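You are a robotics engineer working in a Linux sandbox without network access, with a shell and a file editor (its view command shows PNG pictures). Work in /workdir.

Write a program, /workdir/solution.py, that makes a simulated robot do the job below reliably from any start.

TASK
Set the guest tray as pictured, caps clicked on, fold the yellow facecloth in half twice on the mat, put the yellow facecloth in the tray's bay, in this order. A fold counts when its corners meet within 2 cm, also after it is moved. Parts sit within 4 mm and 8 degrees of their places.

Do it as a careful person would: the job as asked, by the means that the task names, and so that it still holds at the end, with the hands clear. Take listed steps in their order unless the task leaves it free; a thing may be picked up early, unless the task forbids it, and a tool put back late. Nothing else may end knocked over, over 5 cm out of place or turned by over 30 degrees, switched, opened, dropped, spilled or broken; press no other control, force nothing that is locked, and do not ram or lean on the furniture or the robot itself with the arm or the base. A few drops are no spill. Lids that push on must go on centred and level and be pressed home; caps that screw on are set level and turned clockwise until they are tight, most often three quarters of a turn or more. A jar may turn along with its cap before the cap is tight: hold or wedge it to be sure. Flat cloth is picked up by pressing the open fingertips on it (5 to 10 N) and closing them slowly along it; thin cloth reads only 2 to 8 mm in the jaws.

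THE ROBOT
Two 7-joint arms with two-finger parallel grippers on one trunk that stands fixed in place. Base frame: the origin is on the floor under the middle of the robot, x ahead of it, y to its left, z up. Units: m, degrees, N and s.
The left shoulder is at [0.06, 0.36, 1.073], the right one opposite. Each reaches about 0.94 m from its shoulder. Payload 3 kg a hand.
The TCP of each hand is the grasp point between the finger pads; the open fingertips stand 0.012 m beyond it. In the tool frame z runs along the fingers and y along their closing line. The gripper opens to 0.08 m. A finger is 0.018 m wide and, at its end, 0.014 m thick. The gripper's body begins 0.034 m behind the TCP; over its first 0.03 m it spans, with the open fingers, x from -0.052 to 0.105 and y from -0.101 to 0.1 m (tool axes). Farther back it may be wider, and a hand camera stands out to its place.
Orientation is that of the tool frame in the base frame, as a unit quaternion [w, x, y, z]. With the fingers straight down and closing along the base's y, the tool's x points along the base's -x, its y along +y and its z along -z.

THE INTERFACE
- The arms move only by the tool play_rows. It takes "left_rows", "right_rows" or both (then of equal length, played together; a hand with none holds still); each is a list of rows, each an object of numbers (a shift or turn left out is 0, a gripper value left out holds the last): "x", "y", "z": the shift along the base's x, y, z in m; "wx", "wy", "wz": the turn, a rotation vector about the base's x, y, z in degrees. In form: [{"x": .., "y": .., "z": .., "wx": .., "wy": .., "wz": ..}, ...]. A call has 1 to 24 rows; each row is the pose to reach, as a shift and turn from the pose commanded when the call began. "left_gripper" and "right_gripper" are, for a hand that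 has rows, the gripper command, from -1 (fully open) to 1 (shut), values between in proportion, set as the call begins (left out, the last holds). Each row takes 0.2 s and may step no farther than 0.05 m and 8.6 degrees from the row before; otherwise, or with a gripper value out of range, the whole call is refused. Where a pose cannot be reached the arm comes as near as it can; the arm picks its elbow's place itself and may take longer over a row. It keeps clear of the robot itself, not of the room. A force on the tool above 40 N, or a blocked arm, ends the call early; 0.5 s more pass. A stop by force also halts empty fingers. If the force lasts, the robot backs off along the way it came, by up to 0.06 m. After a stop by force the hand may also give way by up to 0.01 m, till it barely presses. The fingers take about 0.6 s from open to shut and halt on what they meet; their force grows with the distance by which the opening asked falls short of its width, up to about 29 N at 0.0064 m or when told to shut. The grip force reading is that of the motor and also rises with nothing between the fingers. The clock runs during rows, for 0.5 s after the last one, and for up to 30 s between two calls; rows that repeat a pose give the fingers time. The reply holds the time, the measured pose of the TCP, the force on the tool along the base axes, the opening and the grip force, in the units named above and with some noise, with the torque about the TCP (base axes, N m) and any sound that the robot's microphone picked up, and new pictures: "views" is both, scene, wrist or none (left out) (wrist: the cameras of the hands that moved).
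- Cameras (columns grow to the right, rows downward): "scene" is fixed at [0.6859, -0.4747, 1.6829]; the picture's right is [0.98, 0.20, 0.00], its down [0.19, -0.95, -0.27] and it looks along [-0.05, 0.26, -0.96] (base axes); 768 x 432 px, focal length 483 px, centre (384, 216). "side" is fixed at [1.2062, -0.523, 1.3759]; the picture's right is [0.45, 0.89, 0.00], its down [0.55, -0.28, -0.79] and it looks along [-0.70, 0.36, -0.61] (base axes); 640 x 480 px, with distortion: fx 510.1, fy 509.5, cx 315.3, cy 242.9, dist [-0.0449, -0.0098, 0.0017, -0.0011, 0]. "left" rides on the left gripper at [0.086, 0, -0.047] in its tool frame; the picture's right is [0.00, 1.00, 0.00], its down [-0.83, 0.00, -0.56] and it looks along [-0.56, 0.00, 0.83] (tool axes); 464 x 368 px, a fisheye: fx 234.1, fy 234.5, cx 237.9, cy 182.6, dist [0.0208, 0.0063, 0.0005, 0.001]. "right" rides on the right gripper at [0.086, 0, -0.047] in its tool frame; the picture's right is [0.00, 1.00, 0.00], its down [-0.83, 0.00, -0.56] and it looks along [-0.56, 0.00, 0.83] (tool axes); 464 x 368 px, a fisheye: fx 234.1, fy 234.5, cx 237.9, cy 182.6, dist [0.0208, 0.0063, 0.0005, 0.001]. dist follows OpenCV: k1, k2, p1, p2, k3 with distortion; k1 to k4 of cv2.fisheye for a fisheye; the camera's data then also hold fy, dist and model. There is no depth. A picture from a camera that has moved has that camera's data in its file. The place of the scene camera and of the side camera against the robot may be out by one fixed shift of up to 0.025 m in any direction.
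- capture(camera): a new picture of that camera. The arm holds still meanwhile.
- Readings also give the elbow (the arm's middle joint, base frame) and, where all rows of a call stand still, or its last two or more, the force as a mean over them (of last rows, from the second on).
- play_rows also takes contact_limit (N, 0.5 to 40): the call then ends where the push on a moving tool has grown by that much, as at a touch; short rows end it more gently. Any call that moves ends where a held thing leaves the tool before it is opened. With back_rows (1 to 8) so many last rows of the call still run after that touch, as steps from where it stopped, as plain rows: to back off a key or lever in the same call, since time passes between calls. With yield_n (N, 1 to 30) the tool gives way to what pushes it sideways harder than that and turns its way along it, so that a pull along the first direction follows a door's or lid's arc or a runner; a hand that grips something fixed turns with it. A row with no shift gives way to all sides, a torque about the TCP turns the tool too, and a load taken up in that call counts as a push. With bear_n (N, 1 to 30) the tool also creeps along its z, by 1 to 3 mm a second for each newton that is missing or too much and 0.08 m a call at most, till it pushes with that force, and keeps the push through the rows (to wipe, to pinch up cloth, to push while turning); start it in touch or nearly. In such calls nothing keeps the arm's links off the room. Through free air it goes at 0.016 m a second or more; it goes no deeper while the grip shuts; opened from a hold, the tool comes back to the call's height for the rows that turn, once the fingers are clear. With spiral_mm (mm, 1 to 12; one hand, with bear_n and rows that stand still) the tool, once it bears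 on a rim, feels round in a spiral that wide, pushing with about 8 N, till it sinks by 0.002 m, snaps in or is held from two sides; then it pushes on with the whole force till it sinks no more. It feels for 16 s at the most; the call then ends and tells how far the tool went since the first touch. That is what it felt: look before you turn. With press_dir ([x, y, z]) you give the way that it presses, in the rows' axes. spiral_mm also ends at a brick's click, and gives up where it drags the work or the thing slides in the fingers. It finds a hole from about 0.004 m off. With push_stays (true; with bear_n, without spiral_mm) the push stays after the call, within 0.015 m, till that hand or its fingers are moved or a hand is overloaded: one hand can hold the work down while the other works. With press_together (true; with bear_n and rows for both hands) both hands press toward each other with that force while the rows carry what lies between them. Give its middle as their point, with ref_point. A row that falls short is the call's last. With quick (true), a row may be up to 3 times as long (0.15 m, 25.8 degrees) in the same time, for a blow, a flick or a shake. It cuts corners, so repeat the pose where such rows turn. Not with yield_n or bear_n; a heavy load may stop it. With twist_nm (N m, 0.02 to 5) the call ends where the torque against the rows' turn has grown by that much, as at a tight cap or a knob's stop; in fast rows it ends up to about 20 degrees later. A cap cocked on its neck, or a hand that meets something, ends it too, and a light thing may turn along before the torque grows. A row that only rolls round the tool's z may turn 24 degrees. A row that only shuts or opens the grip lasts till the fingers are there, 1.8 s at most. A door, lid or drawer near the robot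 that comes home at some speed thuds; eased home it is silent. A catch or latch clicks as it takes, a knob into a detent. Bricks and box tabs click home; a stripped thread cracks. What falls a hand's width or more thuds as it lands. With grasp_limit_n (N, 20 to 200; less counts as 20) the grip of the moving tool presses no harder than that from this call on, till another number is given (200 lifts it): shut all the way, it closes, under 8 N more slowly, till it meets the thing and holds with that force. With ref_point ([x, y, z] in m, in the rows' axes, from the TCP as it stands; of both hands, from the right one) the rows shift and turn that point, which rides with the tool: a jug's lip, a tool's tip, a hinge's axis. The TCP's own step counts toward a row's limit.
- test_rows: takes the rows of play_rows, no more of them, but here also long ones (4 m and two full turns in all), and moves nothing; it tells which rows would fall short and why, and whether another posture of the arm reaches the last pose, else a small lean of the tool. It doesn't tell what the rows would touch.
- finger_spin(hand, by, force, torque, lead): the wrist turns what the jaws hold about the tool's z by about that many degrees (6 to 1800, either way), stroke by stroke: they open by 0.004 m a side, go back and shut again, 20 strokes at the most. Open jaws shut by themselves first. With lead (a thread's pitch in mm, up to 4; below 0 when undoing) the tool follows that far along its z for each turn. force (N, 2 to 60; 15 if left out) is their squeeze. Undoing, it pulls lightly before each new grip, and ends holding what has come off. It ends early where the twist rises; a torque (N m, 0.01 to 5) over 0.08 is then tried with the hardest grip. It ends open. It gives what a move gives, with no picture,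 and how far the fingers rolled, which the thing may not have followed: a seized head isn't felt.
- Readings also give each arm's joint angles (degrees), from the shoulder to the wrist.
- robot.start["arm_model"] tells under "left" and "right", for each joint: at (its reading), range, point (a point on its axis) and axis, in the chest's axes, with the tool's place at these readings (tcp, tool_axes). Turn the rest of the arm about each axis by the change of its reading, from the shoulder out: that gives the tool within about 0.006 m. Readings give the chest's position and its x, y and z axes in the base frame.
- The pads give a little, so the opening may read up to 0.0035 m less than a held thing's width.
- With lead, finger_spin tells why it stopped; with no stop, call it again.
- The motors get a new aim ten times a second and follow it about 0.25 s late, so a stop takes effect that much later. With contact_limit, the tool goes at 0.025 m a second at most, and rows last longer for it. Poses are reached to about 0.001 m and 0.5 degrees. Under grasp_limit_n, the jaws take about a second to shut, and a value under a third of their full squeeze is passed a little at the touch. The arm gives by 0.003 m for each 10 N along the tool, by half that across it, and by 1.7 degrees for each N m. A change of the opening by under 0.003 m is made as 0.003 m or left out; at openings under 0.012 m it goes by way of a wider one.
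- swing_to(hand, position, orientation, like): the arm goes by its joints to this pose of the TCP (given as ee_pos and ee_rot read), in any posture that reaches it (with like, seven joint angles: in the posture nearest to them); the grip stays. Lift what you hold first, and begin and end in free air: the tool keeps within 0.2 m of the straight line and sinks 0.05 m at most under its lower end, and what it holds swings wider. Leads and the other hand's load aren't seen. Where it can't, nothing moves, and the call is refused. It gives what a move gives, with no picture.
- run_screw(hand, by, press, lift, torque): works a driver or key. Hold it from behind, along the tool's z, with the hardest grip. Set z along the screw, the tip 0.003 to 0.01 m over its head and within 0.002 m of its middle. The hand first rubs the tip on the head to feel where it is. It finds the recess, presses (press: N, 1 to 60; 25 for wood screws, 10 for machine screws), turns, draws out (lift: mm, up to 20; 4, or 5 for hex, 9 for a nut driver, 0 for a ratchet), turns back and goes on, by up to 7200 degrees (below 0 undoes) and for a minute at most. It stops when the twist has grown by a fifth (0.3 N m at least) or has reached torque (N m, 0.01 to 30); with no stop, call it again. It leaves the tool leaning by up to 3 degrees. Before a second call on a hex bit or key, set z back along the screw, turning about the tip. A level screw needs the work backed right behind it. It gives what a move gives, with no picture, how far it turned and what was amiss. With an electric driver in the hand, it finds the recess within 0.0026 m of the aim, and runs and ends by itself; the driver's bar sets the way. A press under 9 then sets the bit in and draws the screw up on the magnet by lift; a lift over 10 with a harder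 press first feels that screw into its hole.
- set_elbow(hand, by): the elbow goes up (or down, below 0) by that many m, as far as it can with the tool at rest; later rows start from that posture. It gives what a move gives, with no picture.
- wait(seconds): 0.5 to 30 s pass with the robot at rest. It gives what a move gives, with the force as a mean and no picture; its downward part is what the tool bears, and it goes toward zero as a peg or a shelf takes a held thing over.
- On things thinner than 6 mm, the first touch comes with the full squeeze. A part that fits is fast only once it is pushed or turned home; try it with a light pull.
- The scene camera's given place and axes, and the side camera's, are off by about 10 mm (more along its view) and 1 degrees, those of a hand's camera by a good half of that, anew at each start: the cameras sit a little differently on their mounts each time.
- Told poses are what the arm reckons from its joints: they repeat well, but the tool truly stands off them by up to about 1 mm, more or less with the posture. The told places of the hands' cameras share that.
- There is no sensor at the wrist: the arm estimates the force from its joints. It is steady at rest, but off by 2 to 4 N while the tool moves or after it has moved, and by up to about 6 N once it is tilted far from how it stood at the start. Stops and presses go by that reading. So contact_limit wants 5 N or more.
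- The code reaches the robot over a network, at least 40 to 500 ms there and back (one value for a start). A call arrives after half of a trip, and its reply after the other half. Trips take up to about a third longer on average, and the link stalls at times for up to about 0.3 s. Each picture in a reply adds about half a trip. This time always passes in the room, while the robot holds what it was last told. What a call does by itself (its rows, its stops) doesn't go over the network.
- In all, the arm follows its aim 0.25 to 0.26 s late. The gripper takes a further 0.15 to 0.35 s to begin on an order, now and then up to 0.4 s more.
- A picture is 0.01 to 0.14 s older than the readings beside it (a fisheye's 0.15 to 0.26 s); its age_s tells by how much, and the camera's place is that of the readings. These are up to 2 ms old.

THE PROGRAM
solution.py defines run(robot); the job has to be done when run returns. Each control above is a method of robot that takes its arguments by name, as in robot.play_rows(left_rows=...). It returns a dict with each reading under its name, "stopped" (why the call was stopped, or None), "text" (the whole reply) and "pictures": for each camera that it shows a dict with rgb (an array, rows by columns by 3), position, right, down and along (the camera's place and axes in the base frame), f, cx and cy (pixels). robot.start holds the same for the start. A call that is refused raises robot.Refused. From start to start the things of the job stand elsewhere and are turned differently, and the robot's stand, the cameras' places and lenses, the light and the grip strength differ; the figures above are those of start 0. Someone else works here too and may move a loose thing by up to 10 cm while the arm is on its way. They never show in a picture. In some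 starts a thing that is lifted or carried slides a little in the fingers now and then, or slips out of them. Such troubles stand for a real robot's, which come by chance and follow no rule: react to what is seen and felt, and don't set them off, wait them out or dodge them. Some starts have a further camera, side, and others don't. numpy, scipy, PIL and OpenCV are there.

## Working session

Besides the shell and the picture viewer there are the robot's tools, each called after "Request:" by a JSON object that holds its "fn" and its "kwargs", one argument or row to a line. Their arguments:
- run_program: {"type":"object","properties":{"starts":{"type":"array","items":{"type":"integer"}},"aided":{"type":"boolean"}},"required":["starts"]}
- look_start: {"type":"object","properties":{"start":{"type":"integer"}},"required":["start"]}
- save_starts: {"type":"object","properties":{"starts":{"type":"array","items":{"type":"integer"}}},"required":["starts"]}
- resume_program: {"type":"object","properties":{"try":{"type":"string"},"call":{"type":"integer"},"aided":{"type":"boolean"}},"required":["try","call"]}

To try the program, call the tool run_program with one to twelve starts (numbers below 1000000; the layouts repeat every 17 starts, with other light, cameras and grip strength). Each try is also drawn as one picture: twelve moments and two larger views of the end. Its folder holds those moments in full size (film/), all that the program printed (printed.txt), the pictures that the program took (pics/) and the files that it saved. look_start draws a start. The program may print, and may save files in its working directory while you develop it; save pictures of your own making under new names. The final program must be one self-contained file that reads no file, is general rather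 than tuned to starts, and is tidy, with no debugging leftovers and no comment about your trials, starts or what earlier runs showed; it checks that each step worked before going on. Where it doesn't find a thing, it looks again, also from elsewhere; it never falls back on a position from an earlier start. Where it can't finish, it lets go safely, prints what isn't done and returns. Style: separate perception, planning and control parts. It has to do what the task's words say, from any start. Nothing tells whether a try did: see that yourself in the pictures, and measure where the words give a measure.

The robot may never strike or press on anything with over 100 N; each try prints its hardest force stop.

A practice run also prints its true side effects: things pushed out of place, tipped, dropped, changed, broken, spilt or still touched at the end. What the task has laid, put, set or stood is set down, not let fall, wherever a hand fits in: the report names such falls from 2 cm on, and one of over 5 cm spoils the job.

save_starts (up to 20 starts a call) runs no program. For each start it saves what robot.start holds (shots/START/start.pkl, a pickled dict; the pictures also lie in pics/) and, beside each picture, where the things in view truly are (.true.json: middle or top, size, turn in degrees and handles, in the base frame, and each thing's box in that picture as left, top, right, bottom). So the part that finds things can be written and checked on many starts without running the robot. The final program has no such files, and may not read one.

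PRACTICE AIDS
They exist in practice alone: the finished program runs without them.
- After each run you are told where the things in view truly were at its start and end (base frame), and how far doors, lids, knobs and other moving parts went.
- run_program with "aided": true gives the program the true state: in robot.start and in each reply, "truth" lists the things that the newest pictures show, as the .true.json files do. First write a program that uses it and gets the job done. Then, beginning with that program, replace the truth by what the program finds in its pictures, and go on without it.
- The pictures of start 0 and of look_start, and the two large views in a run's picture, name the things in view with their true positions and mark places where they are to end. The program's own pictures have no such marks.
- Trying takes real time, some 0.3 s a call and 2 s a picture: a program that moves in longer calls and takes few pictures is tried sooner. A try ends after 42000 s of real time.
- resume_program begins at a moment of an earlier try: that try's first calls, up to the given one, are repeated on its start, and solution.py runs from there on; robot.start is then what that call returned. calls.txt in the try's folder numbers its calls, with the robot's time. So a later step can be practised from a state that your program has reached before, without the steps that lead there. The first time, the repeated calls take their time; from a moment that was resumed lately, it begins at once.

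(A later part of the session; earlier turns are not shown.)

Request:
{"fn": "run_program", "kwargs": {
  "starts": [85,86,87,88,90,92,93,95,98,99,100,101],
  "aided": true
}}

```text
start 85: the program ran to its end; ended at 2696 s after 1278 calls; force stops 3, the hardest at 50 N; side effects: none; picture: runs/044_start85/film.png
truly, at the start (base frame, m): soap dish middle [0.908, -0.235, 0.749], turned -1.0 degrees; soap rest middle [0.868, -0.304, 0.746], turned 9.0 degrees; guest soap middle [0.785, -0.288, 0.749], turned 75.0 degrees; cotton pot middle [0.824, -0.214, 0.763], turned -2.0 degrees; pot lid middle [0.716, -0.33, 0.749], turned -91.0 degrees; shampoo bottle middle [0.661, -0.209, 0.78], turned 4.0 degrees; lotion bottle middle [0.709, -0.258, 0.78], turned 7.0 degrees; shower gel bottle middle [0.71, -0.208, 0.78], turned 11.0 degrees; bath oil bottle middle [0.597, -0.219, 0.78], turned -13.0 degrees; bottle cap middle [0.565, -0.337, 0.748], turned 169.0 degrees; bottle cap middle [0.66, -0.311, 0.748], turned 43.0 degrees; bottle cap middle [0.614, -0.274, 0.748], turned -103.0 degrees; bottle cap middle [0.665, -0.265, 0.748], turned 0.0 degrees; yellow facecloth middle [0.431, -0.164, 0.771], its own corners [[0.386, -0.255, 0.753], [0.436, -0.189, 0.746], [0.484, -0.079, 0.812], [0.371, -0.232, 0.766]], 22% lying open; mat top [0.415, -0.164, 0.743], turned 0.0 degrees; tray's bay top [0.685, -0.084, 0.748], turned 0.0 degrees
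truly, at the end (base frame, m): soap dish middle [0.816, -0.123, 0.757], turned 0.0 degrees; soap rest middle [0.816, -0.122, 0.758], turned -179.0 degrees; guest soap middle [0.817, -0.125, 0.773], turned -180.0 degrees; cotton pot middle [0.9, -0.123, 0.771], turned 57.0 degrees; pot lid middle [0.899, -0.123, 0.796], turned -46.0 degrees; shampoo bottle middle [0.791, -0.034, 0.788], turned 82.0 degrees; lotion bottle middle [0.833, -0.033, 0.788], turned -54.0 degrees; shower gel bottle middle [0.873, -0.033, 0.788], turned 60.0 degrees; bath oil bottle middle [0.914, -0.032, 0.788], turned -74.0 degrees; bottle cap middle [0.791, -0.034, 0.825], turned -54.0 degrees; bottle cap middle [0.833, -0.033, 0.825], turned -88.0 degrees; bottle cap middle [0.873, -0.033, 0.825], turned -149.0 degrees; bottle cap middle [0.914, -0.032, 0.825], turned -60.0 degrees; yellow facecloth middle [0.691, -0.085, 0.761], its own corners [[0.619, -0.033, 0.764], [0.633, -0.03, 0.771], [0.631, -0.029, 0.753], [0.625, -0.031, 0.759]], 26% lying open; mat top [0.415, -0.164, 0.743], turned 0.0 degrees; tray's bay top [0.683, -0.085, 0.748], turned 0.0 degrees
The tray is set and the folded facecloth lies in its bay.

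start 86: the program ran to its end; ended at 2301 s after 1114 calls; force stops 3, the hardest at 73 N; side effects: none; picture: runs/044_start86/film.png
truly, at the start (base frame, m): soap dish middle [0.916, -0.172, 0.749], turned -9.0 degrees; soap rest middle [0.934, -0.256, 0.746], turned -64.0 degrees; guest soap middle [0.855, -0.261, 0.749], turned 109.0 degrees; cotton pot middle [0.837, -0.192, 0.763], turned 2.0 degrees; pot lid middle [0.76, -0.238, 0.749], turned 2.0 degrees; shampoo bottle middle [0.662, -0.165, 0.78], turned 179.0 degrees; lotion bottle middle [0.717, -0.167, 0.78], turned 4.0 degrees; shower gel bottle middle [0.766, -0.16, 0.78], turned -1.0 degrees; bath oil bottle middle [0.61, -0.183, 0.78], turned -10.0 degrees; bottle cap middle [0.611, -0.236, 0.748], turned -6.0 degrees; bottle cap middle [0.612, -0.289, 0.748], turned 44.0 degrees; bottle cap middle [0.661, -0.263, 0.748], turned 104.0 degrees; bottle cap middle [0.676, -0.216, 0.748], turned -1.0 degrees; yellow facecloth middle [0.384, -0.094, 0.77], its own corners [[0.31, -0.173, 0.752], [0.38, -0.127, 0.746], [0.474, -0.008, 0.764], [0.31, -0.131, 0.767]], 23% lying open; mat top [0.415, -0.114, 0.743], turned 0.0 degrees; tray's bay top [0.685, -0.034, 0.748], turned 0.0 degrees
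truly, at the end (base frame, m): soap dish middle [0.817, -0.074, 0.757], turned 0.0 degrees; soap rest middle [0.818, -0.075, 0.758], turned 0.0 degrees; guest soap middle [0.816, -0.074, 0.773], turned -179.0 degrees; cotton pot middle [0.9, -0.073, 0.771], turned 16.0 degrees; pot lid middle [0.9, -0.073, 0.796], turned 33.0 degrees; shampoo bottle middle [0.792, 0.015, 0.788], turned -135.0 degrees; lotion bottle middle [0.833, 0.016, 0.788], turned -39.0 degrees; shower gel bottle middle [0.873, 0.016, 0.788], turned -55.0 degrees; bath oil bottle middle [0.914, 0.017, 0.788], turned -69.0 degrees; bottle cap middle [0.792, 0.015, 0.825], turned -78.0 degrees; bottle cap middle [0.833, 0.016, 0.825], turned 28.0 degrees; bottle cap middle [0.873, 0.016, 0.825], turned 73.0 degrees; bottle cap middle [0.914, 0.017, 0.825], turned -30.0 degrees; yellow facecloth middle [0.694, -0.035, 0.761], its own corners [[0.634, 0.027, 0.754], [0.628, 0.015, 0.756], [0.624, 0.02, 0.764], [0.639, 0.021, 0.771]], 25% lying open; mat top [0.415, -0.114, 0.743], turned 0.0 degrees; tray's bay top [0.683, -0.036, 0.748], turned 0.0 degrees
The tray is set and the folded facecloth lies in its bay.

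start 87: the program ran to its end; ended at 3638 s after 1577 calls; force stops 3, the hardest at 42 N; side effects: none; picture: runs/044_start87/film.png
truly, at the start (base frame, m): soap dish middle [0.933, -0.212, 0.749], turned 1.0 degrees; soap rest middle [0.923, -0.331, 0.746], turned 133.0 degrees; guest soap middle [0.846, -0.291, 0.749], turned 87.0 degrees; cotton pot middle [0.83, -0.217, 0.763], turned -48.0 degrees; pot lid middle [0.756, -0.333, 0.749], turned 65.0 degrees; shampoo bottle middle [0.698, -0.212, 0.78], turned -1.0 degrees; lotion bottle middle [0.731, -0.265, 0.78], turned 115.0 degrees; shower gel bottle middle [0.746, -0.214, 0.78], turned -3.0 degrees; bath oil bottle middle [0.61, -0.211, 0.78], turned 8.0 degrees; bottle cap middle [0.602, -0.348, 0.748], turned 26.0 degrees; bottle cap middle [0.696, -0.342, 0.748], turned -13.0 degrees; bottle cap middle [0.63, -0.276, 0.748], turned 36.0 degrees; bottle cap middle [0.682, -0.286, 0.748], turned 125.0 degrees; yellow facecloth middle [0.457, -0.126, 0.766], its own corners [[0.394, -0.201, 0.753], [0.457, -0.144, 0.746], [0.599, -0.134, 0.766], [0.376, -0.173, 0.761]], 31% lying open; mat top [0.415, -0.164, 0.743], turned 0.0 degrees; tray's bay top [0.685, -0.084, 0.748], turned 0.0 degrees
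truly, at the end (base frame, m): 
Not done: put the pink cap in its place.

start 88: the program ran to its end; ended at 2842 s after 1285 calls; force stops 1, the hardest at 40 N; side effects: none; picture: runs/044_start88/film.png
truly, at the start (base frame, m): soap dish middle [0.785, -0.522, 0.749], turned -44.0 degrees; soap rest middle [0.737, -0.594, 0.746], turned -69.0 degrees; guest soap middle [0.668, -0.521, 0.749], turned -111.0 degrees; cotton pot middle [0.701, -0.444, 0.763], turned -42.0 degrees; pot lid middle [0.615, -0.469, 0.749], turned -46.0 degrees; shampoo bottle middle [0.57, -0.332, 0.78], turned -26.0 degrees; lotion bottle middle [0.578, -0.514, 0.78], turned 15.0 degrees; shower gel bottle middle [0.625, -0.381, 0.78], turned 12.0 degrees; bath oil bottle middle [0.543, -0.278, 0.78], turned 112.0 degrees; bottle cap middle [0.546, -0.464, 0.748], turned 38.0 degrees; bottle cap middle [0.556, -0.409, 0.748], turned 10.0 degrees; bottle cap middle [0.523, -0.371, 0.748], turned 15.0 degrees; bottle cap middle [0.453, -0.363, 0.748], turned -175.0 degrees; yellow facecloth middle [0.491, -0.085, 0.767], its own corners [[0.397, -0.123, 0.752], [0.478, -0.105, 0.746], [0.609, -0.163, 0.757], [0.404, -0.081, 0.766]], 29% lying open; mat top [0.46, -0.126, 0.743], turned -45.0 degrees; tray's bay top [0.708, -0.26, 0.748], turned -45.0 degrees
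truly, at the end (base frame, m): soap dish middle [0.772, -0.381, 0.757], turned -45.0 degrees; soap rest middle [0.771, -0.381, 0.758], turned -46.0 degrees; guest soap middle [0.772, -0.382, 0.773], turned -45.0 degrees; cotton pot middle [0.831, -0.439, 0.771], turned -41.0 degrees; pot lid middle [0.831, -0.439, 0.796], turned -50.0 degrees; shampoo bottle middle [0.819, -0.3, 0.788], turned 34.0 degrees; lotion bottle middle [0.338, -0.719, 0.015], turned -41.0 degrees; shower gel bottle middle [0.877, -0.358, 0.788], turned 27.0 degrees; bath oil bottle middle [0.905, -0.387, 0.788], turned -173.0 degrees; bottle cap middle [0.819, -0.3, 0.825], turned 153.0 degrees; bottle cap middle [0.556, -0.409, 0.748], turned 10.0 degrees; bottle cap middle [0.877, -0.358, 0.825], turned 120.0 degrees; bottle cap middle [0.905, -0.387, 0.825], turned -115.0 degrees; yellow facecloth middle [0.704, -0.258, 0.762], its own corners [[0.705, -0.178, 0.775], [0.71, -0.171, 0.751], [0.707, -0.176, 0.757], [0.694, -0.176, 0.773]], 26% lying open; mat top [0.46, -0.126, 0.743], turned -45.0 degrees; tray's bay top [0.706, -0.258, 0.748], turned -45.0 degrees
Not done: put the pink bottle in its place; put the pink cap in its place.

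start 90: the program ran to its end; ended at 2413 s after 1059 calls; force stops 4, the hardest at 47 N; side effects: none; picture: runs/044_start90/film.png
truly, at the start (base frame, m): soap dish middle [0.928, -0.237, 0.749], turned -3.0 degrees; soap rest middle [0.92, -0.325, 0.746], turned 112.0 degrees; guest soap middle [0.816, -0.331, 0.749], turned -179.0 degrees; cotton pot middle [0.828, -0.22, 0.763], turned 13.0 degrees; pot lid middle [0.749, -0.285, 0.749], turned -1.0 degrees; shampoo bottle middle [0.607, -0.262, 0.78], turned 10.0 degrees; lotion bottle middle [0.689, -0.276, 0.78], turned -13.0 degrees; shower gel bottle middle [0.701, -0.213, 0.78], turned -26.0 degrees; bath oil bottle middle [0.61, -0.33, 0.78], turned -73.0 degrees; bottle cap middle [0.736, -0.353, 0.748], turned -131.0 degrees; bottle cap middle [0.667, -0.353, 0.748], turned 30.0 degrees; bottle cap middle [0.626, -0.204, 0.748], turned 24.0 degrees; bottle cap middle [0.816, -0.281, 0.748], turned -102.0 degrees; yellow facecloth middle [0.401, -0.178, 0.767], its own corners [[0.374, -0.273, 0.752], [0.408, -0.199, 0.746], [0.527, -0.147, 0.783], [0.346, -0.246, 0.758]], 28% lying open; mat top [0.415, -0.164, 0.743], turned 0.0 degrees; tray's bay top [0.685, -0.084, 0.748], turned 0.0 degrees
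truly, at the end (base frame, m): soap dish middle [0.816, -0.126, 0.757], turned 0.0 degrees; soap rest middle [0.816, -0.126, 0.758], turned 180.0 degrees; guest soap middle [0.817, -0.125, 0.773], turned 180.0 degrees; cotton pot middle [0.898, -0.126, 0.771], turned 43.0 degrees; pot lid middle [0.899, -0.126, 0.796], turned 44.0 degrees; shampoo bottle middle [0.791, -0.035, 0.788], turned 40.0 degrees; lotion bottle middle [0.832, -0.035, 0.788], turned -74.0 degrees; shower gel bottle middle [0.872, -0.036, 0.788], turned -87.0 degrees; bath oil bottle middle [0.913, -0.035, 0.788], turned -119.0 degrees; bottle cap middle [0.791, -0.035, 0.825], turned -145.0 degrees; bottle cap middle [0.832, -0.035, 0.825], turned 15.0 degrees; bottle cap middle [0.872, -0.036, 0.825], turned -37.0 degrees; bottle cap middle [0.913, -0.035, 0.825], turned -134.0 degrees; yellow facecloth middle [0.362, -0.191, 0.75], its own corners [[0.311, -0.321, 0.758], [0.291, -0.316, 0.75], [0.308, -0.06, 0.75], [0.307, -0.071, 0.766]], 52% lying open; mat top [0.415, -0.164, 0.743], turned 0.0 degrees; tray's bay top [0.682, -0.086, 0.748], turned 0.0 degrees
The tray is set and the folded facecloth lies in its bay.

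start 92: the program ran to its end; ended at 2669 s after 1195 calls; force stops 4, the hardest at 46 N; side effects: none; picture: runs/044_start92/film.png
truly, at the start (base frame, m): soap dish middle [0.927, -0.186, 0.749], turned 8.0 degrees; soap rest middle [0.918, -0.256, 0.746], turned -8.0 degrees; guest soap middle [0.831, -0.278, 0.749], turned 89.0 degrees; cotton pot middle [0.83, -0.194, 0.763], turned -12.0 degrees; pot lid middle [0.742, -0.232, 0.749], turned -174.0 degrees; shampoo bottle middle [0.645, -0.166, 0.78], turned 20.0 degrees; lotion bottle middle [0.734, -0.159, 0.78], turned 1.0 degrees; shower gel bottle middle [0.913, -0.318, 0.78], turned 134.0 degrees; bath oil bottle middle [0.587, -0.2, 0.78], turned -5.0 degrees; bottle cap middle [0.637, -0.233, 0.748], turned 42.0 degrees; bottle cap middle [0.742, -0.301, 0.748], turned 41.0 degrees; bottle cap middle [0.556, -0.288, 0.748], turned -52.0 degrees; bottle cap middle [0.686, -0.263, 0.748], turned 98.0 degrees; yellow facecloth middle [0.416, -0.127, 0.766], its own corners [[0.391, -0.224, 0.754], [0.424, -0.148, 0.746], [0.547, -0.079, 0.774], [0.363, -0.201, 0.757]], 30% lying open; mat top [0.415, -0.114, 0.743], turned 0.0 degrees; tray's bay top [0.685, -0.034, 0.748], turned 0.0 degrees
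truly, at the end (base frame, m): soap dish middle [0.816, -0.072, 0.757], turned -180.0 degrees; soap rest middle [0.817, -0.073, 0.758], turned 0.0 degrees; guest soap middle [0.815, -0.072, 0.773], turned 180.0 degrees; cotton pot middle [0.9, -0.071, 0.771], turned 41.0 degrees; pot lid middle [0.899, -0.071, 0.796], turned -148.0 degrees; shampoo bottle middle [0.791, 0.018, 0.788], turned 50.0 degrees; lotion bottle middle [0.832, 0.018, 0.788], turned -57.0 degrees; shower gel bottle middle [0.873, 0.018, 0.788], turned 41.0 degrees; bath oil bottle middle [0.914, 0.019, 0.788], turned -65.0 degrees; bottle cap middle [0.791, 0.018, 0.825], turned 56.0 degrees; bottle cap middle [0.832, 0.018, 0.825], turned 24.0 degrees; bottle cap middle [0.873, 0.018, 0.825], turned -80.0 degrees; bottle cap middle [0.914, 0.019, 0.825], turned 68.0 degrees; yellow facecloth middle [0.352, -0.212, 0.756], its own corners [[0.307, -0.278, 0.751], [0.299, -0.286, 0.758], [0.289, -0.271, 0.765], [0.309, -0.274, 0.746]], 29% lying open; mat top [0.415, -0.114, 0.743], turned 0.0 degrees; tray's bay top [0.682, -0.034, 0.748], turned 0.0 degrees
The tray is set and the folded facecloth lies in its bay.

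start 93: the program ran to its end; ended at 1686 s after 742 calls; force stops 2, the hardest at 78 N; side effects: none; picture: runs/044_start93/film.png
truly, at the start (base frame, m): soap dish middle [0.907, -0.134, 0.749], turned -1.0 degrees; soap rest middle [0.908, -0.224, 0.746], turned -84.0 degrees; guest soap middle [0.831, -0.225, 0.749], turned 119.0 degrees; cotton pot middle [0.804, -0.12, 0.763], turned 24.0 degrees; pot lid middle [0.732, -0.173, 0.749], turned 171.0 degrees; shampoo bottle middle [0.645, -0.113, 0.78], turned 8.0 degrees; lotion bottle middle [0.742, -0.108, 0.78], turned 13.0 degrees; shower gel bottle middle [0.741, -0.242, 0.78], turned -7.0 degrees; bath oil bottle middle [0.595, -0.103, 0.78], turned 1.0 degrees; bottle cap middle [0.583, -0.243, 0.748], turned 132.0 degrees; bottle cap middle [0.668, -0.178, 0.748], turned -15.0 degrees; bottle cap middle [0.584, -0.17, 0.748], turned 151.0 degrees; bottle cap middle [0.67, -0.232, 0.748], turned -81.0 degrees; yellow facecloth middle [0.386, -0.041, 0.765], its own corners [[0.3, -0.092, 0.752], [0.378, -0.061, 0.746], [0.521, -0.095, 0.764], [0.295, -0.06, 0.759]], 31% lying open; mat top [0.415, -0.064, 0.743], turned 0.0 degrees; tray's bay top [0.685, 0.016, 0.748], turned 0.0 degrees
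truly, at the end (base frame, m): soap dish middle [0.816, -0.025, 0.757], turned 0.0 degrees; soap rest middle [0.817, -0.025, 0.758], turned -1.0 degrees; guest soap middle [0.816, -0.026, 0.773], turned 179.0 degrees; cotton pot middle [0.899, -0.025, 0.771], turned 52.0 degrees; pot lid middle [0.899, -0.025, 0.796], turned -159.0 degrees; shampoo bottle middle [0.793, 0.065, 0.788], turned 68.0 degrees; lotion bottle middle [0.834, 0.065, 0.788], turned 163.0 degrees; shower gel bottle middle [0.874, 0.064, 0.788], turned 111.0 degrees; bath oil bottle middle [0.914, 0.064, 0.788], turned -74.0 degrees; bottle cap middle [0.793, 0.065, 0.825], turned -138.0 degrees; bottle cap middle [0.834, 0.065, 0.825], turned -30.0 degrees; bottle cap middle [0.874, 0.064, 0.825], turned 109.0 degrees; bottle cap middle [0.914, 0.064, 0.825], turned -112.0 degrees; yellow facecloth middle [0.416, -0.091, 0.749], its own corners [[0.296, 0.039, 0.751], [0.299, -0.218, 0.757], [0.474, -0.196, 0.749], [0.492, 0.021, 0.746]], 83% lying open; mat top [0.415, -0.064, 0.743], turned 0.0 degrees; tray's bay top [0.683, 0.015, 0.748], turned 0.0 degrees
Stopped: the cloth would not lie flat.
Not done: fold the facecloth and put it in the bay.

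start 95: the program ran to its end; ended at 2476 s after 1070 calls; force stops 4, the hardest at 40 N; side effects: none; picture: runs/044_start95/film.png
truly, at the start (base frame, m): soap dish middle [0.785, -0.54, 0.749], turned -28.0 degrees; soap rest middle [0.709, -0.569, 0.746], turned -51.0 degrees; guest soap middle [0.65, -0.53, 0.749], turned 49.0 degrees; cotton pot middle [0.708, -0.468, 0.763], turned -50.0 degrees; pot lid middle [0.607, -0.436, 0.749], turned -140.0 degrees; shampoo bottle middle [0.671, -0.412, 0.78], turned -172.0 degrees; lotion bottle middle [0.589, -0.36, 0.78], turned 161.0 degrees; shower gel bottle middle [0.526, -0.41, 0.78], turned 56.0 degrees; bath oil bottle middle [0.522, -0.312, 0.78], turned -43.0 degrees; bottle cap middle [0.497, -0.358, 0.748], turned -68.0 degrees; bottle cap middle [0.464, -0.403, 0.748], turned -127.0 degrees; bottle cap middle [0.583, -0.492, 0.748], turned -13.0 degrees; bottle cap middle [0.433, -0.373, 0.748], turned 131.0 degrees; yellow facecloth middle [0.483, -0.068, 0.77], its own corners [[0.386, -0.066, 0.753], [0.464, -0.079, 0.746], [0.552, -0.185, 0.766], [0.406, -0.038, 0.755]], 27% lying open; mat top [0.46, -0.126, 0.743], turned -45.0 degrees; tray's bay top [0.708, -0.26, 0.748], turned -45.0 degrees
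truly, at the end (base frame, m): soap dish middle [0.772, -0.38, 0.757], turned -45.0 degrees; soap rest middle [0.771, -0.38, 0.758], turned -45.0 degrees; guest soap middle [0.772, -0.379, 0.773], turned 135.0 degrees; cotton pot middle [0.832, -0.437, 0.771], turned -36.0 degrees; pot lid middle [0.832, -0.437, 0.796], turned -109.0 degrees; shampoo bottle middle [0.819, -0.298, 0.788], turned -172.0 degrees; lotion bottle middle [0.848, -0.327, 0.788], turned -108.0 degrees; shower gel bottle middle [0.877, -0.355, 0.788], turned 147.0 degrees; bath oil bottle middle [0.906, -0.384, 0.788], turned 47.0 degrees; bottle cap middle [0.819, -0.298, 0.825], turned 30.0 degrees; bottle cap middle [0.848, -0.327, 0.825], turned -6.0 degrees; bottle cap middle [0.877, -0.355, 0.825], turned 62.0 degrees; bottle cap middle [0.906, -0.384, 0.825], turned -169.0 degrees; yellow facecloth middle [0.346, -0.166, 0.756], its own corners [[0.268, -0.158, 0.746], [0.264, -0.172, 0.765], [0.254, -0.168, 0.755], [0.262, -0.168, 0.75]], 28% lying open; mat top [0.46, -0.126, 0.743], turned -45.0 degrees; tray's bay top [0.706, -0.257, 0.748], turned -45.0 degrees
The tray is set and the folded facecloth lies in its bay.

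start 98: the program ran to its end; ended at 2266 s after 1087 calls; force stops 0; side effects: none; picture: runs/044_start98/film.png
truly, at the start (base frame, m): soap dish middle [0.866, -0.468, 0.749], turned -54.0 degrees; soap rest middle [0.823, -0.522, 0.746], turned -49.0 degrees; guest soap middle [0.726, -0.448, 0.749], turned 145.0 degrees; cotton pot middle [0.792, -0.395, 0.763], turned -139.0 degrees; pot lid middle [0.701, -0.333, 0.749], turned 101.0 degrees; shampoo bottle middle [0.646, -0.25, 0.78], turned -51.0 degrees; lotion bottle middle [0.798, -0.616, 0.78], turned 112.0 degrees; shower gel bottle middle [0.571, -0.292, 0.78], turned -10.0 degrees; bath oil bottle middle [0.496, -0.298, 0.78], turned -167.0 degrees; bottle cap middle [0.563, -0.361, 0.748], turned 44.0 degrees; bottle cap middle [0.611, -0.336, 0.748], turned 144.0 degrees; bottle cap middle [0.65, -0.446, 0.748], turned -52.0 degrees; bottle cap middle [0.63, -0.386, 0.748], turned -73.0 degrees; yellow facecloth middle [0.51, -0.086, 0.766], its own corners [[0.41, -0.091, 0.757], [0.492, -0.101, 0.746], [0.613, -0.194, 0.757], [0.423, -0.063, 0.765]], 30% lying open; mat top [0.531, -0.056, 0.743], turned -45.0 degrees; tray's bay top [0.778, -0.19, 0.748], turned -45.0 degrees
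truly, at the end (base frame, m): soap dish middle [0.842, -0.31, 0.757], turned -45.0 degrees; soap rest middle [0.842, -0.311, 0.758], turned 135.0 degrees; guest soap middle [0.843, -0.309, 0.773], turned 135.0 degrees; cotton pot middle [0.901, -0.367, 0.771], turned -139.0 degrees; pot lid middle [0.902, -0.367, 0.796], turned 117.0 degrees; shampoo bottle middle [0.888, -0.228, 0.788], turned -37.0 degrees; lotion bottle middle [0.917, -0.256, 0.788], turned -143.0 degrees; shower gel bottle middle [0.946, -0.285, 0.788], turned 67.0 degrees; bath oil bottle middle [0.975, -0.314, 0.788], turned -90.0 degrees; bottle cap middle [0.888, -0.228, 0.825], turned 104.0 degrees; bottle cap middle [0.917, -0.256, 0.825], turned -173.0 degrees; bottle cap middle [0.946, -0.285, 0.825], turned 1.0 degrees; bottle cap middle [0.975, -0.314, 0.825], turned -12.0 degrees; yellow facecloth middle [0.484, -0.048, 0.749], its own corners [[0.353, -0.085, 0.746], [0.549, 0.082, 0.747], [0.53, 0.083, 0.754], [0.351, -0.097, 0.762]], 53% lying open; mat top [0.531, -0.056, 0.743], turned -45.0 degrees; tray's bay top [0.775, -0.187, 0.748], turned -45.0 degrees
The tray is set and the folded facecloth lies in its bay.

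start 99: the program ran to its end; ended at 2159 s after 975 calls; force stops 3, the hardest at 87 N; side effects: none; picture: runs/044_start99/film.png
truly, at the start (base frame, m): soap dish middle [0.922, -0.179, 0.749], turned -9.0 degrees; soap rest middle [0.89, -0.277, 0.746], turned -49.0 degrees; guest soap middle [0.821, -0.259, 0.749], turned 91.0 degrees; cotton pot middle [0.833, -0.178, 0.763], turned -9.0 degrees; pot lid middle [0.757, -0.259, 0.749], turned -147.0 degrees; shampoo bottle middle [0.649, -0.161, 0.78], turned -6.0 degrees; lotion bottle middle [0.715, -0.164, 0.78], turned 2.0 degrees; shower gel bottle middle [0.769, -0.17, 0.78], turned 2.0 degrees; bath oil bottle middle [0.601, -0.212, 0.78], turned 106.0 degrees; bottle cap middle [0.688, -0.308, 0.748], turned 108.0 degrees; bottle cap middle [0.69, -0.264, 0.748], turned 153.0 degrees; bottle cap middle [0.621, -0.265, 0.748], turned -63.0 degrees; bottle cap middle [0.682, -0.211, 0.748], turned 14.0 degrees; yellow facecloth middle [0.401, -0.152, 0.766], its own corners [[0.332, -0.226, 0.757], [0.399, -0.176, 0.746], [0.544, -0.165, 0.759], [0.323, -0.193, 0.761]], 29% lying open; mat top [0.415, -0.114, 0.743], turned 0.0 degrees; tray's bay top [0.685, -0.034, 0.748], turned 0.0 degrees
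truly, at the end (base frame, m): soap dish middle [0.815, -0.076, 0.757], turned -1.0 degrees; soap rest middle [0.815, -0.076, 0.758], turned 0.0 degrees; guest soap middle [0.816, -0.077, 0.773], turned 179.0 degrees; cotton pot middle [0.899, -0.076, 0.771], turned 39.0 degrees; pot lid middle [0.899, -0.076, 0.796], turned -118.0 degrees; shampoo bottle middle [0.792, 0.014, 0.788], turned 46.0 degrees; lotion bottle middle [0.833, 0.014, 0.788], turned -45.0 degrees; shower gel bottle middle [0.874, 0.014, 0.788], turned -44.0 degrees; bath oil bottle middle [0.914, 0.014, 0.788], turned 43.0 degrees; bottle cap middle [0.792, 0.014, 0.825], turned 108.0 degrees; bottle cap middle [0.833, 0.014, 0.825], turned 134.0 degrees; bottle cap middle [0.874, 0.014, 0.825], turned -95.0 degrees; bottle cap middle [0.914, 0.014, 0.825], turned -19.0 degrees; yellow facecloth middle [0.693, -0.036, 0.762], its own corners [[0.619, 0.014, 0.755], [0.63, 0.021, 0.767], [0.627, 0.006, 0.751], [0.623, -0.002, 0.755]], 27% lying open; mat top [0.415, -0.114, 0.743], turned 0.0 degrees; tray's bay top [0.683, -0.036, 0.748], turned 0.0 degrees
The tray is set and the folded facecloth lies in its bay.

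start 100: the program ran to its end; ended at 2157 s after 976 calls; force stops 6, the hardest at 50 N; side effects: none; picture: runs/044_start100/film.png
truly, at the start (base frame, m): soap dish middle [0.937, -0.234, 0.749], turned 6.0 degrees; soap rest middle [0.907, -0.311, 0.746], turned -4.0 degrees; guest soap middle [0.824, -0.327, 0.749], turned 63.0 degrees; cotton pot middle [0.824, -0.213, 0.763], turned -9.0 degrees; pot lid middle [0.752, -0.321, 0.749], turned 153.0 degrees; shampoo bottle middle [0.542, -0.351, 0.78], turned -165.0 degrees; lotion bottle middle [0.708, -0.247, 0.78], turned 25.0 degrees; shower gel bottle middle [0.761, -0.247, 0.78], turned 3.0 degrees; bath oil bottle middle [0.594, -0.205, 0.78], turned -2.0 degrees; bottle cap middle [0.596, -0.331, 0.748], turned -6.0 degrees; bottle cap middle [0.646, -0.333, 0.748], turned -37.0 degrees; bottle cap middle [0.607, -0.285, 0.748], turned -3.0 degrees; bottle cap middle [0.653, -0.273, 0.748], turned -102.0 degrees; yellow facecloth middle [0.428, -0.187, 0.766], its own corners [[0.373, -0.27, 0.756], [0.431, -0.212, 0.746], [0.574, -0.168, 0.754], [0.359, -0.246, 0.769]], 30% lying open; mat top [0.415, -0.164, 0.743], turned 0.0 degrees; tray's bay top [0.685, -0.084, 0.748], turned 0.0 degrees
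truly, at the end (base frame, m): soap dish middle [0.816, -0.126, 0.757], turned 0.0 degrees; soap rest middle [0.816, -0.126, 0.758], turned 0.0 degrees; guest soap middle [0.814, -0.126, 0.773], turned 180.0 degrees; cotton pot middle [0.899, -0.126, 0.771], turned 20.0 degrees; pot lid middle [0.9, -0.127, 0.796], turned -163.0 degrees; shampoo bottle middle [0.791, -0.037, 0.788], turned -122.0 degrees; lotion bottle middle [0.832, -0.036, 0.788], turned -20.0 degrees; shower gel bottle middle [0.872, -0.036, 0.788], turned -56.0 degrees; bath oil bottle middle [0.913, -0.036, 0.788], turned -62.0 degrees; bottle cap middle [0.791, -0.037, 0.825], turned -22.0 degrees; bottle cap middle [0.832, -0.036, 0.825], turned -77.0 degrees; bottle cap middle [0.872, -0.036, 0.825], turned -32.0 degrees; bottle cap middle [0.913, -0.036, 0.825], turned -135.0 degrees; yellow facecloth middle [0.681, -0.083, 0.761], its own corners [[0.607, -0.031, 0.752], [0.617, -0.039, 0.77], [0.608, -0.04, 0.764], [0.613, -0.038, 0.758]], 26% lying open; mat top [0.415, -0.164, 0.743], turned 0.0 degrees; tray's bay top [0.682, -0.087, 0.748], turned 0.0 degrees
The tray is set and the folded facecloth lies in its bay.

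start 101: the program ran to its end; ended at 6412 s after 2380 calls; force stops 0; side effects: none; picture: runs/044_start101/film.png
truly, at the start (base frame, m): soap dish middle [0.841, -0.445, 0.749], turned -54.0 degrees; soap rest middle [0.773, -0.48, 0.746], turned -47.0 degrees; guest soap middle [0.714, -0.427, 0.749], turned 39.0 degrees; cotton pot middle [0.764, -0.367, 0.763], turned -56.0 degrees; pot lid middle [0.657, -0.335, 0.749], turned 127.0 degrees; shampoo bottle middle [0.665, -0.256, 0.78], turned -45.0 degrees; lotion bottle middle [0.714, -0.294, 0.78], turned -48.0 degrees; shower gel bottle middle [0.734, -0.539, 0.78], turned 77.0 degrees; bath oil bottle middle [0.599, -0.228, 0.78], turned -58.0 degrees; bottle cap middle [0.651, -0.409, 0.748], turned 38.0 degrees; bottle cap middle [0.607, -0.296, 0.748], turned 146.0 degrees; bottle cap middle [0.574, -0.341, 0.748], turned -127.0 degrees; bottle cap middle [0.447, -0.237, 0.748], turned -4.0 degrees; yellow facecloth middle [0.501, -0.046, 0.766], its own corners [[0.402, -0.074, 0.755], [0.486, -0.066, 0.746], [0.622, -0.131, 0.768], [0.41, -0.041, 0.766]], 30% lying open; mat top [0.531, -0.056, 0.743], turned -45.0 degrees; tray's bay top [0.778, -0.19, 0.748], turned -45.0 degrees
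truly, at the end (base frame, m): soap dish middle [0.574, -0.295, 0.749], turned -45.0 degrees; soap rest middle [0.773, -0.48, 0.746], turned -47.0 degrees; guest soap middle [0.714, -0.427, 0.749], turned 39.0 degrees; cotton pot middle [0.933, -0.428, 0.763], turned -90.0 degrees; pot lid middle [0.657, -0.335, 0.749], turned 127.0 degrees; shampoo bottle middle [0.89, -0.231, 0.788], turned 19.0 degrees; lotion bottle middle [0.919, -0.26, 0.788], turned 41.0 degrees; shower gel bottle middle [0.948, -0.288, 0.788], turned -178.0 degrees; bath oil bottle middle [0.977, -0.318, 0.788], turned 14.0 degrees; bottle cap middle [0.89, -0.231, 0.825], turned 113.0 degrees; bottle cap middle [0.919, -0.26, 0.825], turned -109.0 degrees; bottle cap middle [0.948, -0.288, 0.825], turned -67.0 degrees; bottle cap middle [0.651, 0.078, 0.752], turned 124.0 degrees; yellow facecloth middle [0.465, -0.031, 0.75], its own corners [[0.33, -0.061, 0.748], [0.329, -0.079, 0.76], [0.513, 0.097, 0.763], [0.534, 0.094, 0.751]], 52% lying open; mat top [0.531, -0.056, 0.743], turned -45.0 degrees; tray's bay top [0.777, -0.189, 0.748], turned -45.0 degrees
Not done: put the orange cap in its place; put the soap dish in its place; put the soap rest in its place; put the soap in its place; put the cotton pot in its place; put the pot lid in its place.
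```

```bash
cd /workdir && ls && wc -l src/*.py exp/*.py && ls runs 2>/dev/null | tail -5
```

```text
__pycache__
a10.py
a11.py
a12.py
a13.py
a14.py
a15.py
a16.py
a17.py
a18.py
a19.py
a20.py
a21.py
a22.py
a23.py
a24.py
a25.py
an1.py
an2.py
an3.py
an4.py
an5.py
an6.py
an7.py
an8.py
an9.py
ba.py
build.py
cal.py
cam.py
ce.py
clo.py
cs.py
dev.py
e1.py
e2.py
ed.py
elb.py
exp
f2.py
f3.py
fm.py
lg.py
lg.sh
lib.py
looks.py
lp.py
mont.py
ob.py
off.py
oldlib.py
pairs.py
pic.py
pics
py
res.sh
rg.py
runs
sh.py
shots
smoke.py
smoke2.py
smoke3.py
smoke4.py
smoke5.py
smoke6.py
smoke7.py
snaps.py
solution.py
src
st.py
start0
tr.py
ts.py
tum.py
v
xlib.py
   151 src/a_base.py
   109 src/a_kit.py
   185 src/b_view.py
   435 src/c_find.py
   174 src/d_cloth.py
   393 src/e_plan.py
   266 src/e_plan2.py
   160 src/f_rig.py
   196 src/g_worker.py
   258 src/h_tray.py
   229 src/i_cloth.py
    32 src/j_run.py
    21 exp/cl.py
     9 exp/cloth1.py
    45 exp/collect.py
    31 exp/drop.py
    28 exp/fold1.py
    15 exp/loop.py
    24 exp/loopt.py
    21 exp/pinch1.py
    29 exp/slide1.py
     9 exp/spread1.py
    52 exp/study.py
    23 exp/topple.py
     1 exp/tray.py
    10 exp/tray1.py
    30 exp/x.py
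  2936 total
044_start92
044_start93
044_start95
044_start98
044_start99
```

```bash
cd /workdir && cat src/i_cloth.py
```

```text
# ======================================================================================
# The job: spreading and folding the cloth
# ======================================================================================

EMPTY_WIDTH, CLOTH_GRIP = 0.0015, 29
PINCH_DRAG = np.array([[0.011, -0.003], [0.011, 0.002]])
SLIDE_PRESS, SLIDES = 6, 2
ROUNDS, LENIENCE = 12, 0.00015


class Folder:
    """Opens the heap of cloth out on the mat, folds it twice and lays it in the bay."""

    def __init__(self, worker):
        self.worker, self.rig, self.scene = worker, worker.rig, worker.scene
        self.planner = ClothPlanner(self.scene, {side: Arm(self.rig.shoulder(side), side) for side in HANDED}, left_rest(self.rig))
        self.lenience, self.corners = 0.0, []

    def follow(self, stations, **options):
        """Take the hands through the stations. Returns why they stopped, or None."""
        return self.rig.move_both(self.planner.routes(stations), **options)

    def can(self, poses, stations):
        """Whether the hands can get to a pinch and go on through these stations."""
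        stations = self.planner.approach(poses) + stations
        return self.planner.is_clear(stations) and self.rig.can(self.planner.routes(stations))

    def look(self, spot=LAY_TO[:2] + [0.09, 0], height=0.35, yaw=None, z=0.009):
        """The whole cloth, from straight above that spot or else from higher up."""
        for spot, height, yaw in ((spot, height, yaw), (spot, 0.42, None), ((0.15, -0.03), 0.42, 10), ((-0.05, -0.1), 0.42, 130)):
            yaw = self.worker.arm.outward(np.array(spot)) + 50 if yaw is None else yaw
            view = self.worker.look_overhead(spot, height, yaw)
            if self.scene.see_cloth(view) and (sight := ClothSight(view, z)).is_whole():
                return sight
        raise Trouble("the cloth was not found")

    def pinch(self, poses, nip, above=0.004):
        """Come down to just above the poses, press the open fingertips on the cloth and shut them.

        Returns False if the way was blocked.
        """
        over = self.planner.routes(self.planner.approach(poses)[:-1])
        if self.worker.go(over["right"][0], nip.opening):
            return False
        if len(poses) == 2:
            self.rig.straighten("right")
        if ((len(poses) == 2 and self.rig.move("left", over["left"][-1], opening=nip.opening))
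                or self.rig.move_both({side: [at_height(poses[side], 0.085)] for side in poses})
                or self.rig.move_both({side: [raised(poses[side], above)] for side in poses}, step=0.015)):
            return False
        self.press_and_shut(poses, above + nip.layers * 0.004, nip)
        return True

    def press_and_shut(self, sides, depth, nip):
        self.rig.bear(sides, depth, nip.press)
        if nip.sweep:
            start = self.worker.pose
            end = start + pose(nip.sweep * direction(start[3] + 90 * np.sign(start[5])), 0, 0)
            self.rig.play({HAND: line(start, end, 4)}, {HAND: 0.0}, bear_n=nip.press, grasp_limit_n=CLOTH_GRIP)
        self.rig.stay(sides, 4 if nip.sweep else 8, 0.0, bear_n=nip.press, grasp_limit_n=CLOTH_GRIP)
        self.rig.stay(sides, 1)
        NOTE("pinched", *[(side, self.rig.width(side), round(float(self.rig.pose(side)[2]), 4)) for side in sides])

    def pinch_again(self, poses, toward):
        """Let the hands that caught nothing pinch once more: wider, harder and a little nearer to a spot."""
        empty = [side for side in poses if not self.holds([side])]
        inward = {side: poses[side] + pose(0.007 * direction(heading(toward - poses[side][:2])), 0, 0) for side in empty}
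        if not self.rig.move_both({side: [at_height(poses[side], 0.04), at_height(inward[side], 0.036)] for side in empty},
                                  {side: BUNCH.opening for side in empty}, hold=2):
            self.press_and_shut(empty, 0.02, BUNCH)

    def holds(self, sides):
        return all(EMPTY_WIDTH < self.rig.width(side) < 0.03 for side in sides)

    def release(self, sides, way=None):
        """Let go and rise. Drawing the fingers off toward a heading unrolls the pinched hem."""
        self.rig.grip(sides, 0.03 if way is not None else 0.06)
        stations = [{side: self.rig.pose(side) for side in sides}]
        if way is not None:
            stations = [{side: now + pose(0.035 * direction(way), 0.008, 0) for side, now in stations[0].items()}]
        self.follow(stations + [{side: raised(now, 0.05) for side, now in stations[0].items()}], step=0.02)
        if len(sides) == 2:
            self.follow([{side: at_height(now, OVER_BOARD) for side, now in stations[0].items()}])
            rest_left_arm(self.rig)

    def spread(self):
        """Hang the cloth up and lay it down again until it lies flat. Returns how it is seen then."""
        released = None
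        for attempt in range(25):
            NOTE("look", attempt)
            sight = self.look()
            CLOTH("sight", sight)
            if sight.is_flat() and box_distance(*sight.corners.T, MAT_HALF).max() < 0.015:
                if (plan := self.planner.folding(sight, FIRST_FOLD)) and self.can(*plan):
                    return sight
                NOTE("flat but no fold", plan is None)
            released = self.open_out(sight, self.planner.opening_grips(sight, min(0.03 * attempt, 0.4), released))
        raise Trouble("the cloth would not lie flat")

    def open_out(self, sight, grips):
        """Take the first grip that the arms can manage, hang the cloth from it and lay it down across the mat.

        Returns the spots where two hands let go of it, or None.
        """
        poses = next((poses for poses in grips[:25] if self.can(poses, self.planner.hanging(poses))), None)
        if poses is None:
            return self.fetch(sight)
        NOTE("grip", *[(side, p.round(3).tolist()) for side, p in poses.items()])
        NOTE("rank", [g is poses for g in grips].index(True))
        if self.pinch(poses, ONE_LAYER, 0.027) and not self.holds(poses):
            self.pinch_again(poses, sight.outline.mean(0))
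        if not self.holds(poses):
            self.release(poses)
            return None
        self.follow(self.planner.hanging(poses))
        span = self.stretch() if len(poses) == 2 else None
        CLOTH("hang")
        self.follow(self.planner.laying(span), step=0.03)
        released = {side: self.rig.pose(side)[:2] for side in poses}
        self.release(poses, 180 if span else heading(np.subtract(LAY_TO_ONE, LAY_FROM_ONE)))
        return released if span else None

    def fetch(self, sight):
        """Take the cloth by its middle and put it on the middle of the mat."""
        plan = self.planner.fetching(self.look(sight.middle, 0.3))
        if plan is None:
            raise Trouble("the cloth is out of reach")
        poses, stations = plan
        if self.pinch(poses, BUNCH, 0.025) and self.holds(poses):
            self.follow(stations, step=0.03)
        self.release(poses)

    def stretch(self):
        """Draw the hands apart until the cloth between them is taut. Returns the span at which it just sags."""
        def span():
            return length((self.rig.pose("left") - self.rig.pose("right"))[:2])

        self.follow(self.planner.stretching(span() + 0.004), step=0.004)
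        self.follow(self.planner.stretching(EDGE_SPAN), step=0.005, contact_limit=6)
        NOTE("span", span(), self.rig.width("left"), self.rig.width("right"))
        return span() - 0.005

    def fold(self, sight, fold, unders, anchors=None):
        """Carry the flap over onto the corners that stay under it, and square it up. Returns how the cloth is seen then, or None."""
        plan = self.planner.folding(sight, fold, anchors)
        if plan is None or not self.can(*plan):
            NOTE("no fold plan", plan is None)
            return None
        poses, arc = plan
        CLOTH("before")
        carried = self.pinch(poses, fold.nip) and self.holds(poses) and not self.follow(arc, step=0.02, hold=1)
        self.release(poses, fold.way if carried else None)
        return self.square_up(fold.stack, fold.way, sight.edges(fold.way)[1].mean(0), unders)

    def fold_twice(self, sight):
        """Fold the flat cloth, then lay the one pile of corners on the other. Returns how the cloth is seen then, or None."""
        if sight := self.fold(sight, FIRST_FOLD, (sight.edges(FIRST_FOLD.way)[1] + PINCH_DRAG)[:, None]):
            staying, going = (corner.stacked for corner in self.corners)
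            sight = self.fold(sight, SECOND_FOLD, [staying], (going.mean(0), staying.mean(0)))
        return sight

    def inspect(self, stack, way, edge, unders):
        """Find the corners of the stack. Returns how it is seen, or None if the cloth is not folded so."""
        z = (stack.ground + 2 * stack.surface) / 3
        edge = edge + 0.035 * np.mean([direction(way + turn) for turn in stack.aims], axis=0)
        NOTE("inspect", stack.layers)
        behind = self.look(edge - 0.12 * direction(way), 0.27, way + 180, z) if unders is None else None
        sight = self.look(edge + 0.012 * direction(way), 0.27, way + 180, z)
        if not sight.is_folded(stack, way):
            return None
        self.corners = []
        for k, turn in enumerate(stack.aims):
            spot = sight.edges(way)[1][int(turn < 0)] + 0.028 * direction(way + turn / 2)
            self.worker.go(self.planner.close_look(spot, way + 180), FULL_OPENING)
            self.corners.append(corner := sight.corner(way, turn, self.worker.look()))
            corner.under = behind.bottom(corner) if behind else unders[k]
        return sight

    def square_up(self, stack, way, edge, unders=None):
        """Slide the top layer until the corners meet. The open edge lies about there, facing toward a heading.

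        The corners that lie under the flap may be known. Returns how the cloth is seen then, or None if sliding does not help.
        """
        for slides_left in range(SLIDES, -1, -1):
            sight = self.inspect(stack, way, edge, unders)
            CLOTH("stack", sight, self, stack, way)
            slides = list(stack.slides(self.corners)) if sight and slides_left else []
            if not slides:
                break
            for spot, shift in slides:
                self.slide(spot, shift, stack.surface)
        return sight if sight and max(corner.gap for corner in self.corners) < stack.fair + self.lenience else None

    def slide(self, xy, shift, surface):
        """Draw the top layer along under the shut fingertips."""
        hand_pose = self.planner.pinch(HAND, [pose(xy, surface + 0.008, yaw) for yaw in range(0, 360, 30)])[1]
        if hand_pose is None or self.worker.go(raised(hand_pose, 0.05), 0.0):
            return
        self.rig.move(HAND, raised(hand_pose, 0.002), step=0.012)
        self.rig.bear([HAND], 0.002, SLIDE_PRESS)
        NOTE("slide", shift, self.worker.pose[2] - surface, self.rig.force(HAND))
        self.rig.move(HAND, self.worker.pose + pose(shift, 0, 0), step=0.003, hold=1, bear_n=SLIDE_PRESS)
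        self.worker.rise(0.04)

    def stow(self, sight):
        """Lay the folded cloth into the bay. Tells whether it lies there with its corners together."""
        plan = self.planner.stowing(sight)
        if plan is None or not self.can(*plan):
            NOTE("no stow plan", plan is None)
            return False
        poses, stations = plan
        carried = self.pinch(poses, FOUR_LAYERS) and self.holds(poses) and not self.follow(stations, step=0.015)
        self.release(poses)
        sight = carried and self.square_up(STOWED, self.scene.tray.yaw + 180, self.scene.tray([-0.055, 0.01, 0])[:2])
        if sight:
            outline = self.scene.tray.local(np.column_stack([sight.outline, np.zeros(len(sight.outline))]))
            NOTE("in bay", outline.min(0), outline.max(0))
        return bool(sight) and np.abs(outline[:, :2]).max() < TRAY_HALF_WIDTH + 0.003

    def fold_and_stow(self):
        """Do both folds and stow the cloth, beginning afresh whenever a step has spoilt it."""
        for self.lenience in LENIENCE * np.arange(ROUNDS):
            NOTE("round")
            sight = self.fold_twice(self.spread())
            if sight and self.stow(sight):
                return
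        raise Trouble("the cloth is not folded and in the bay")
```

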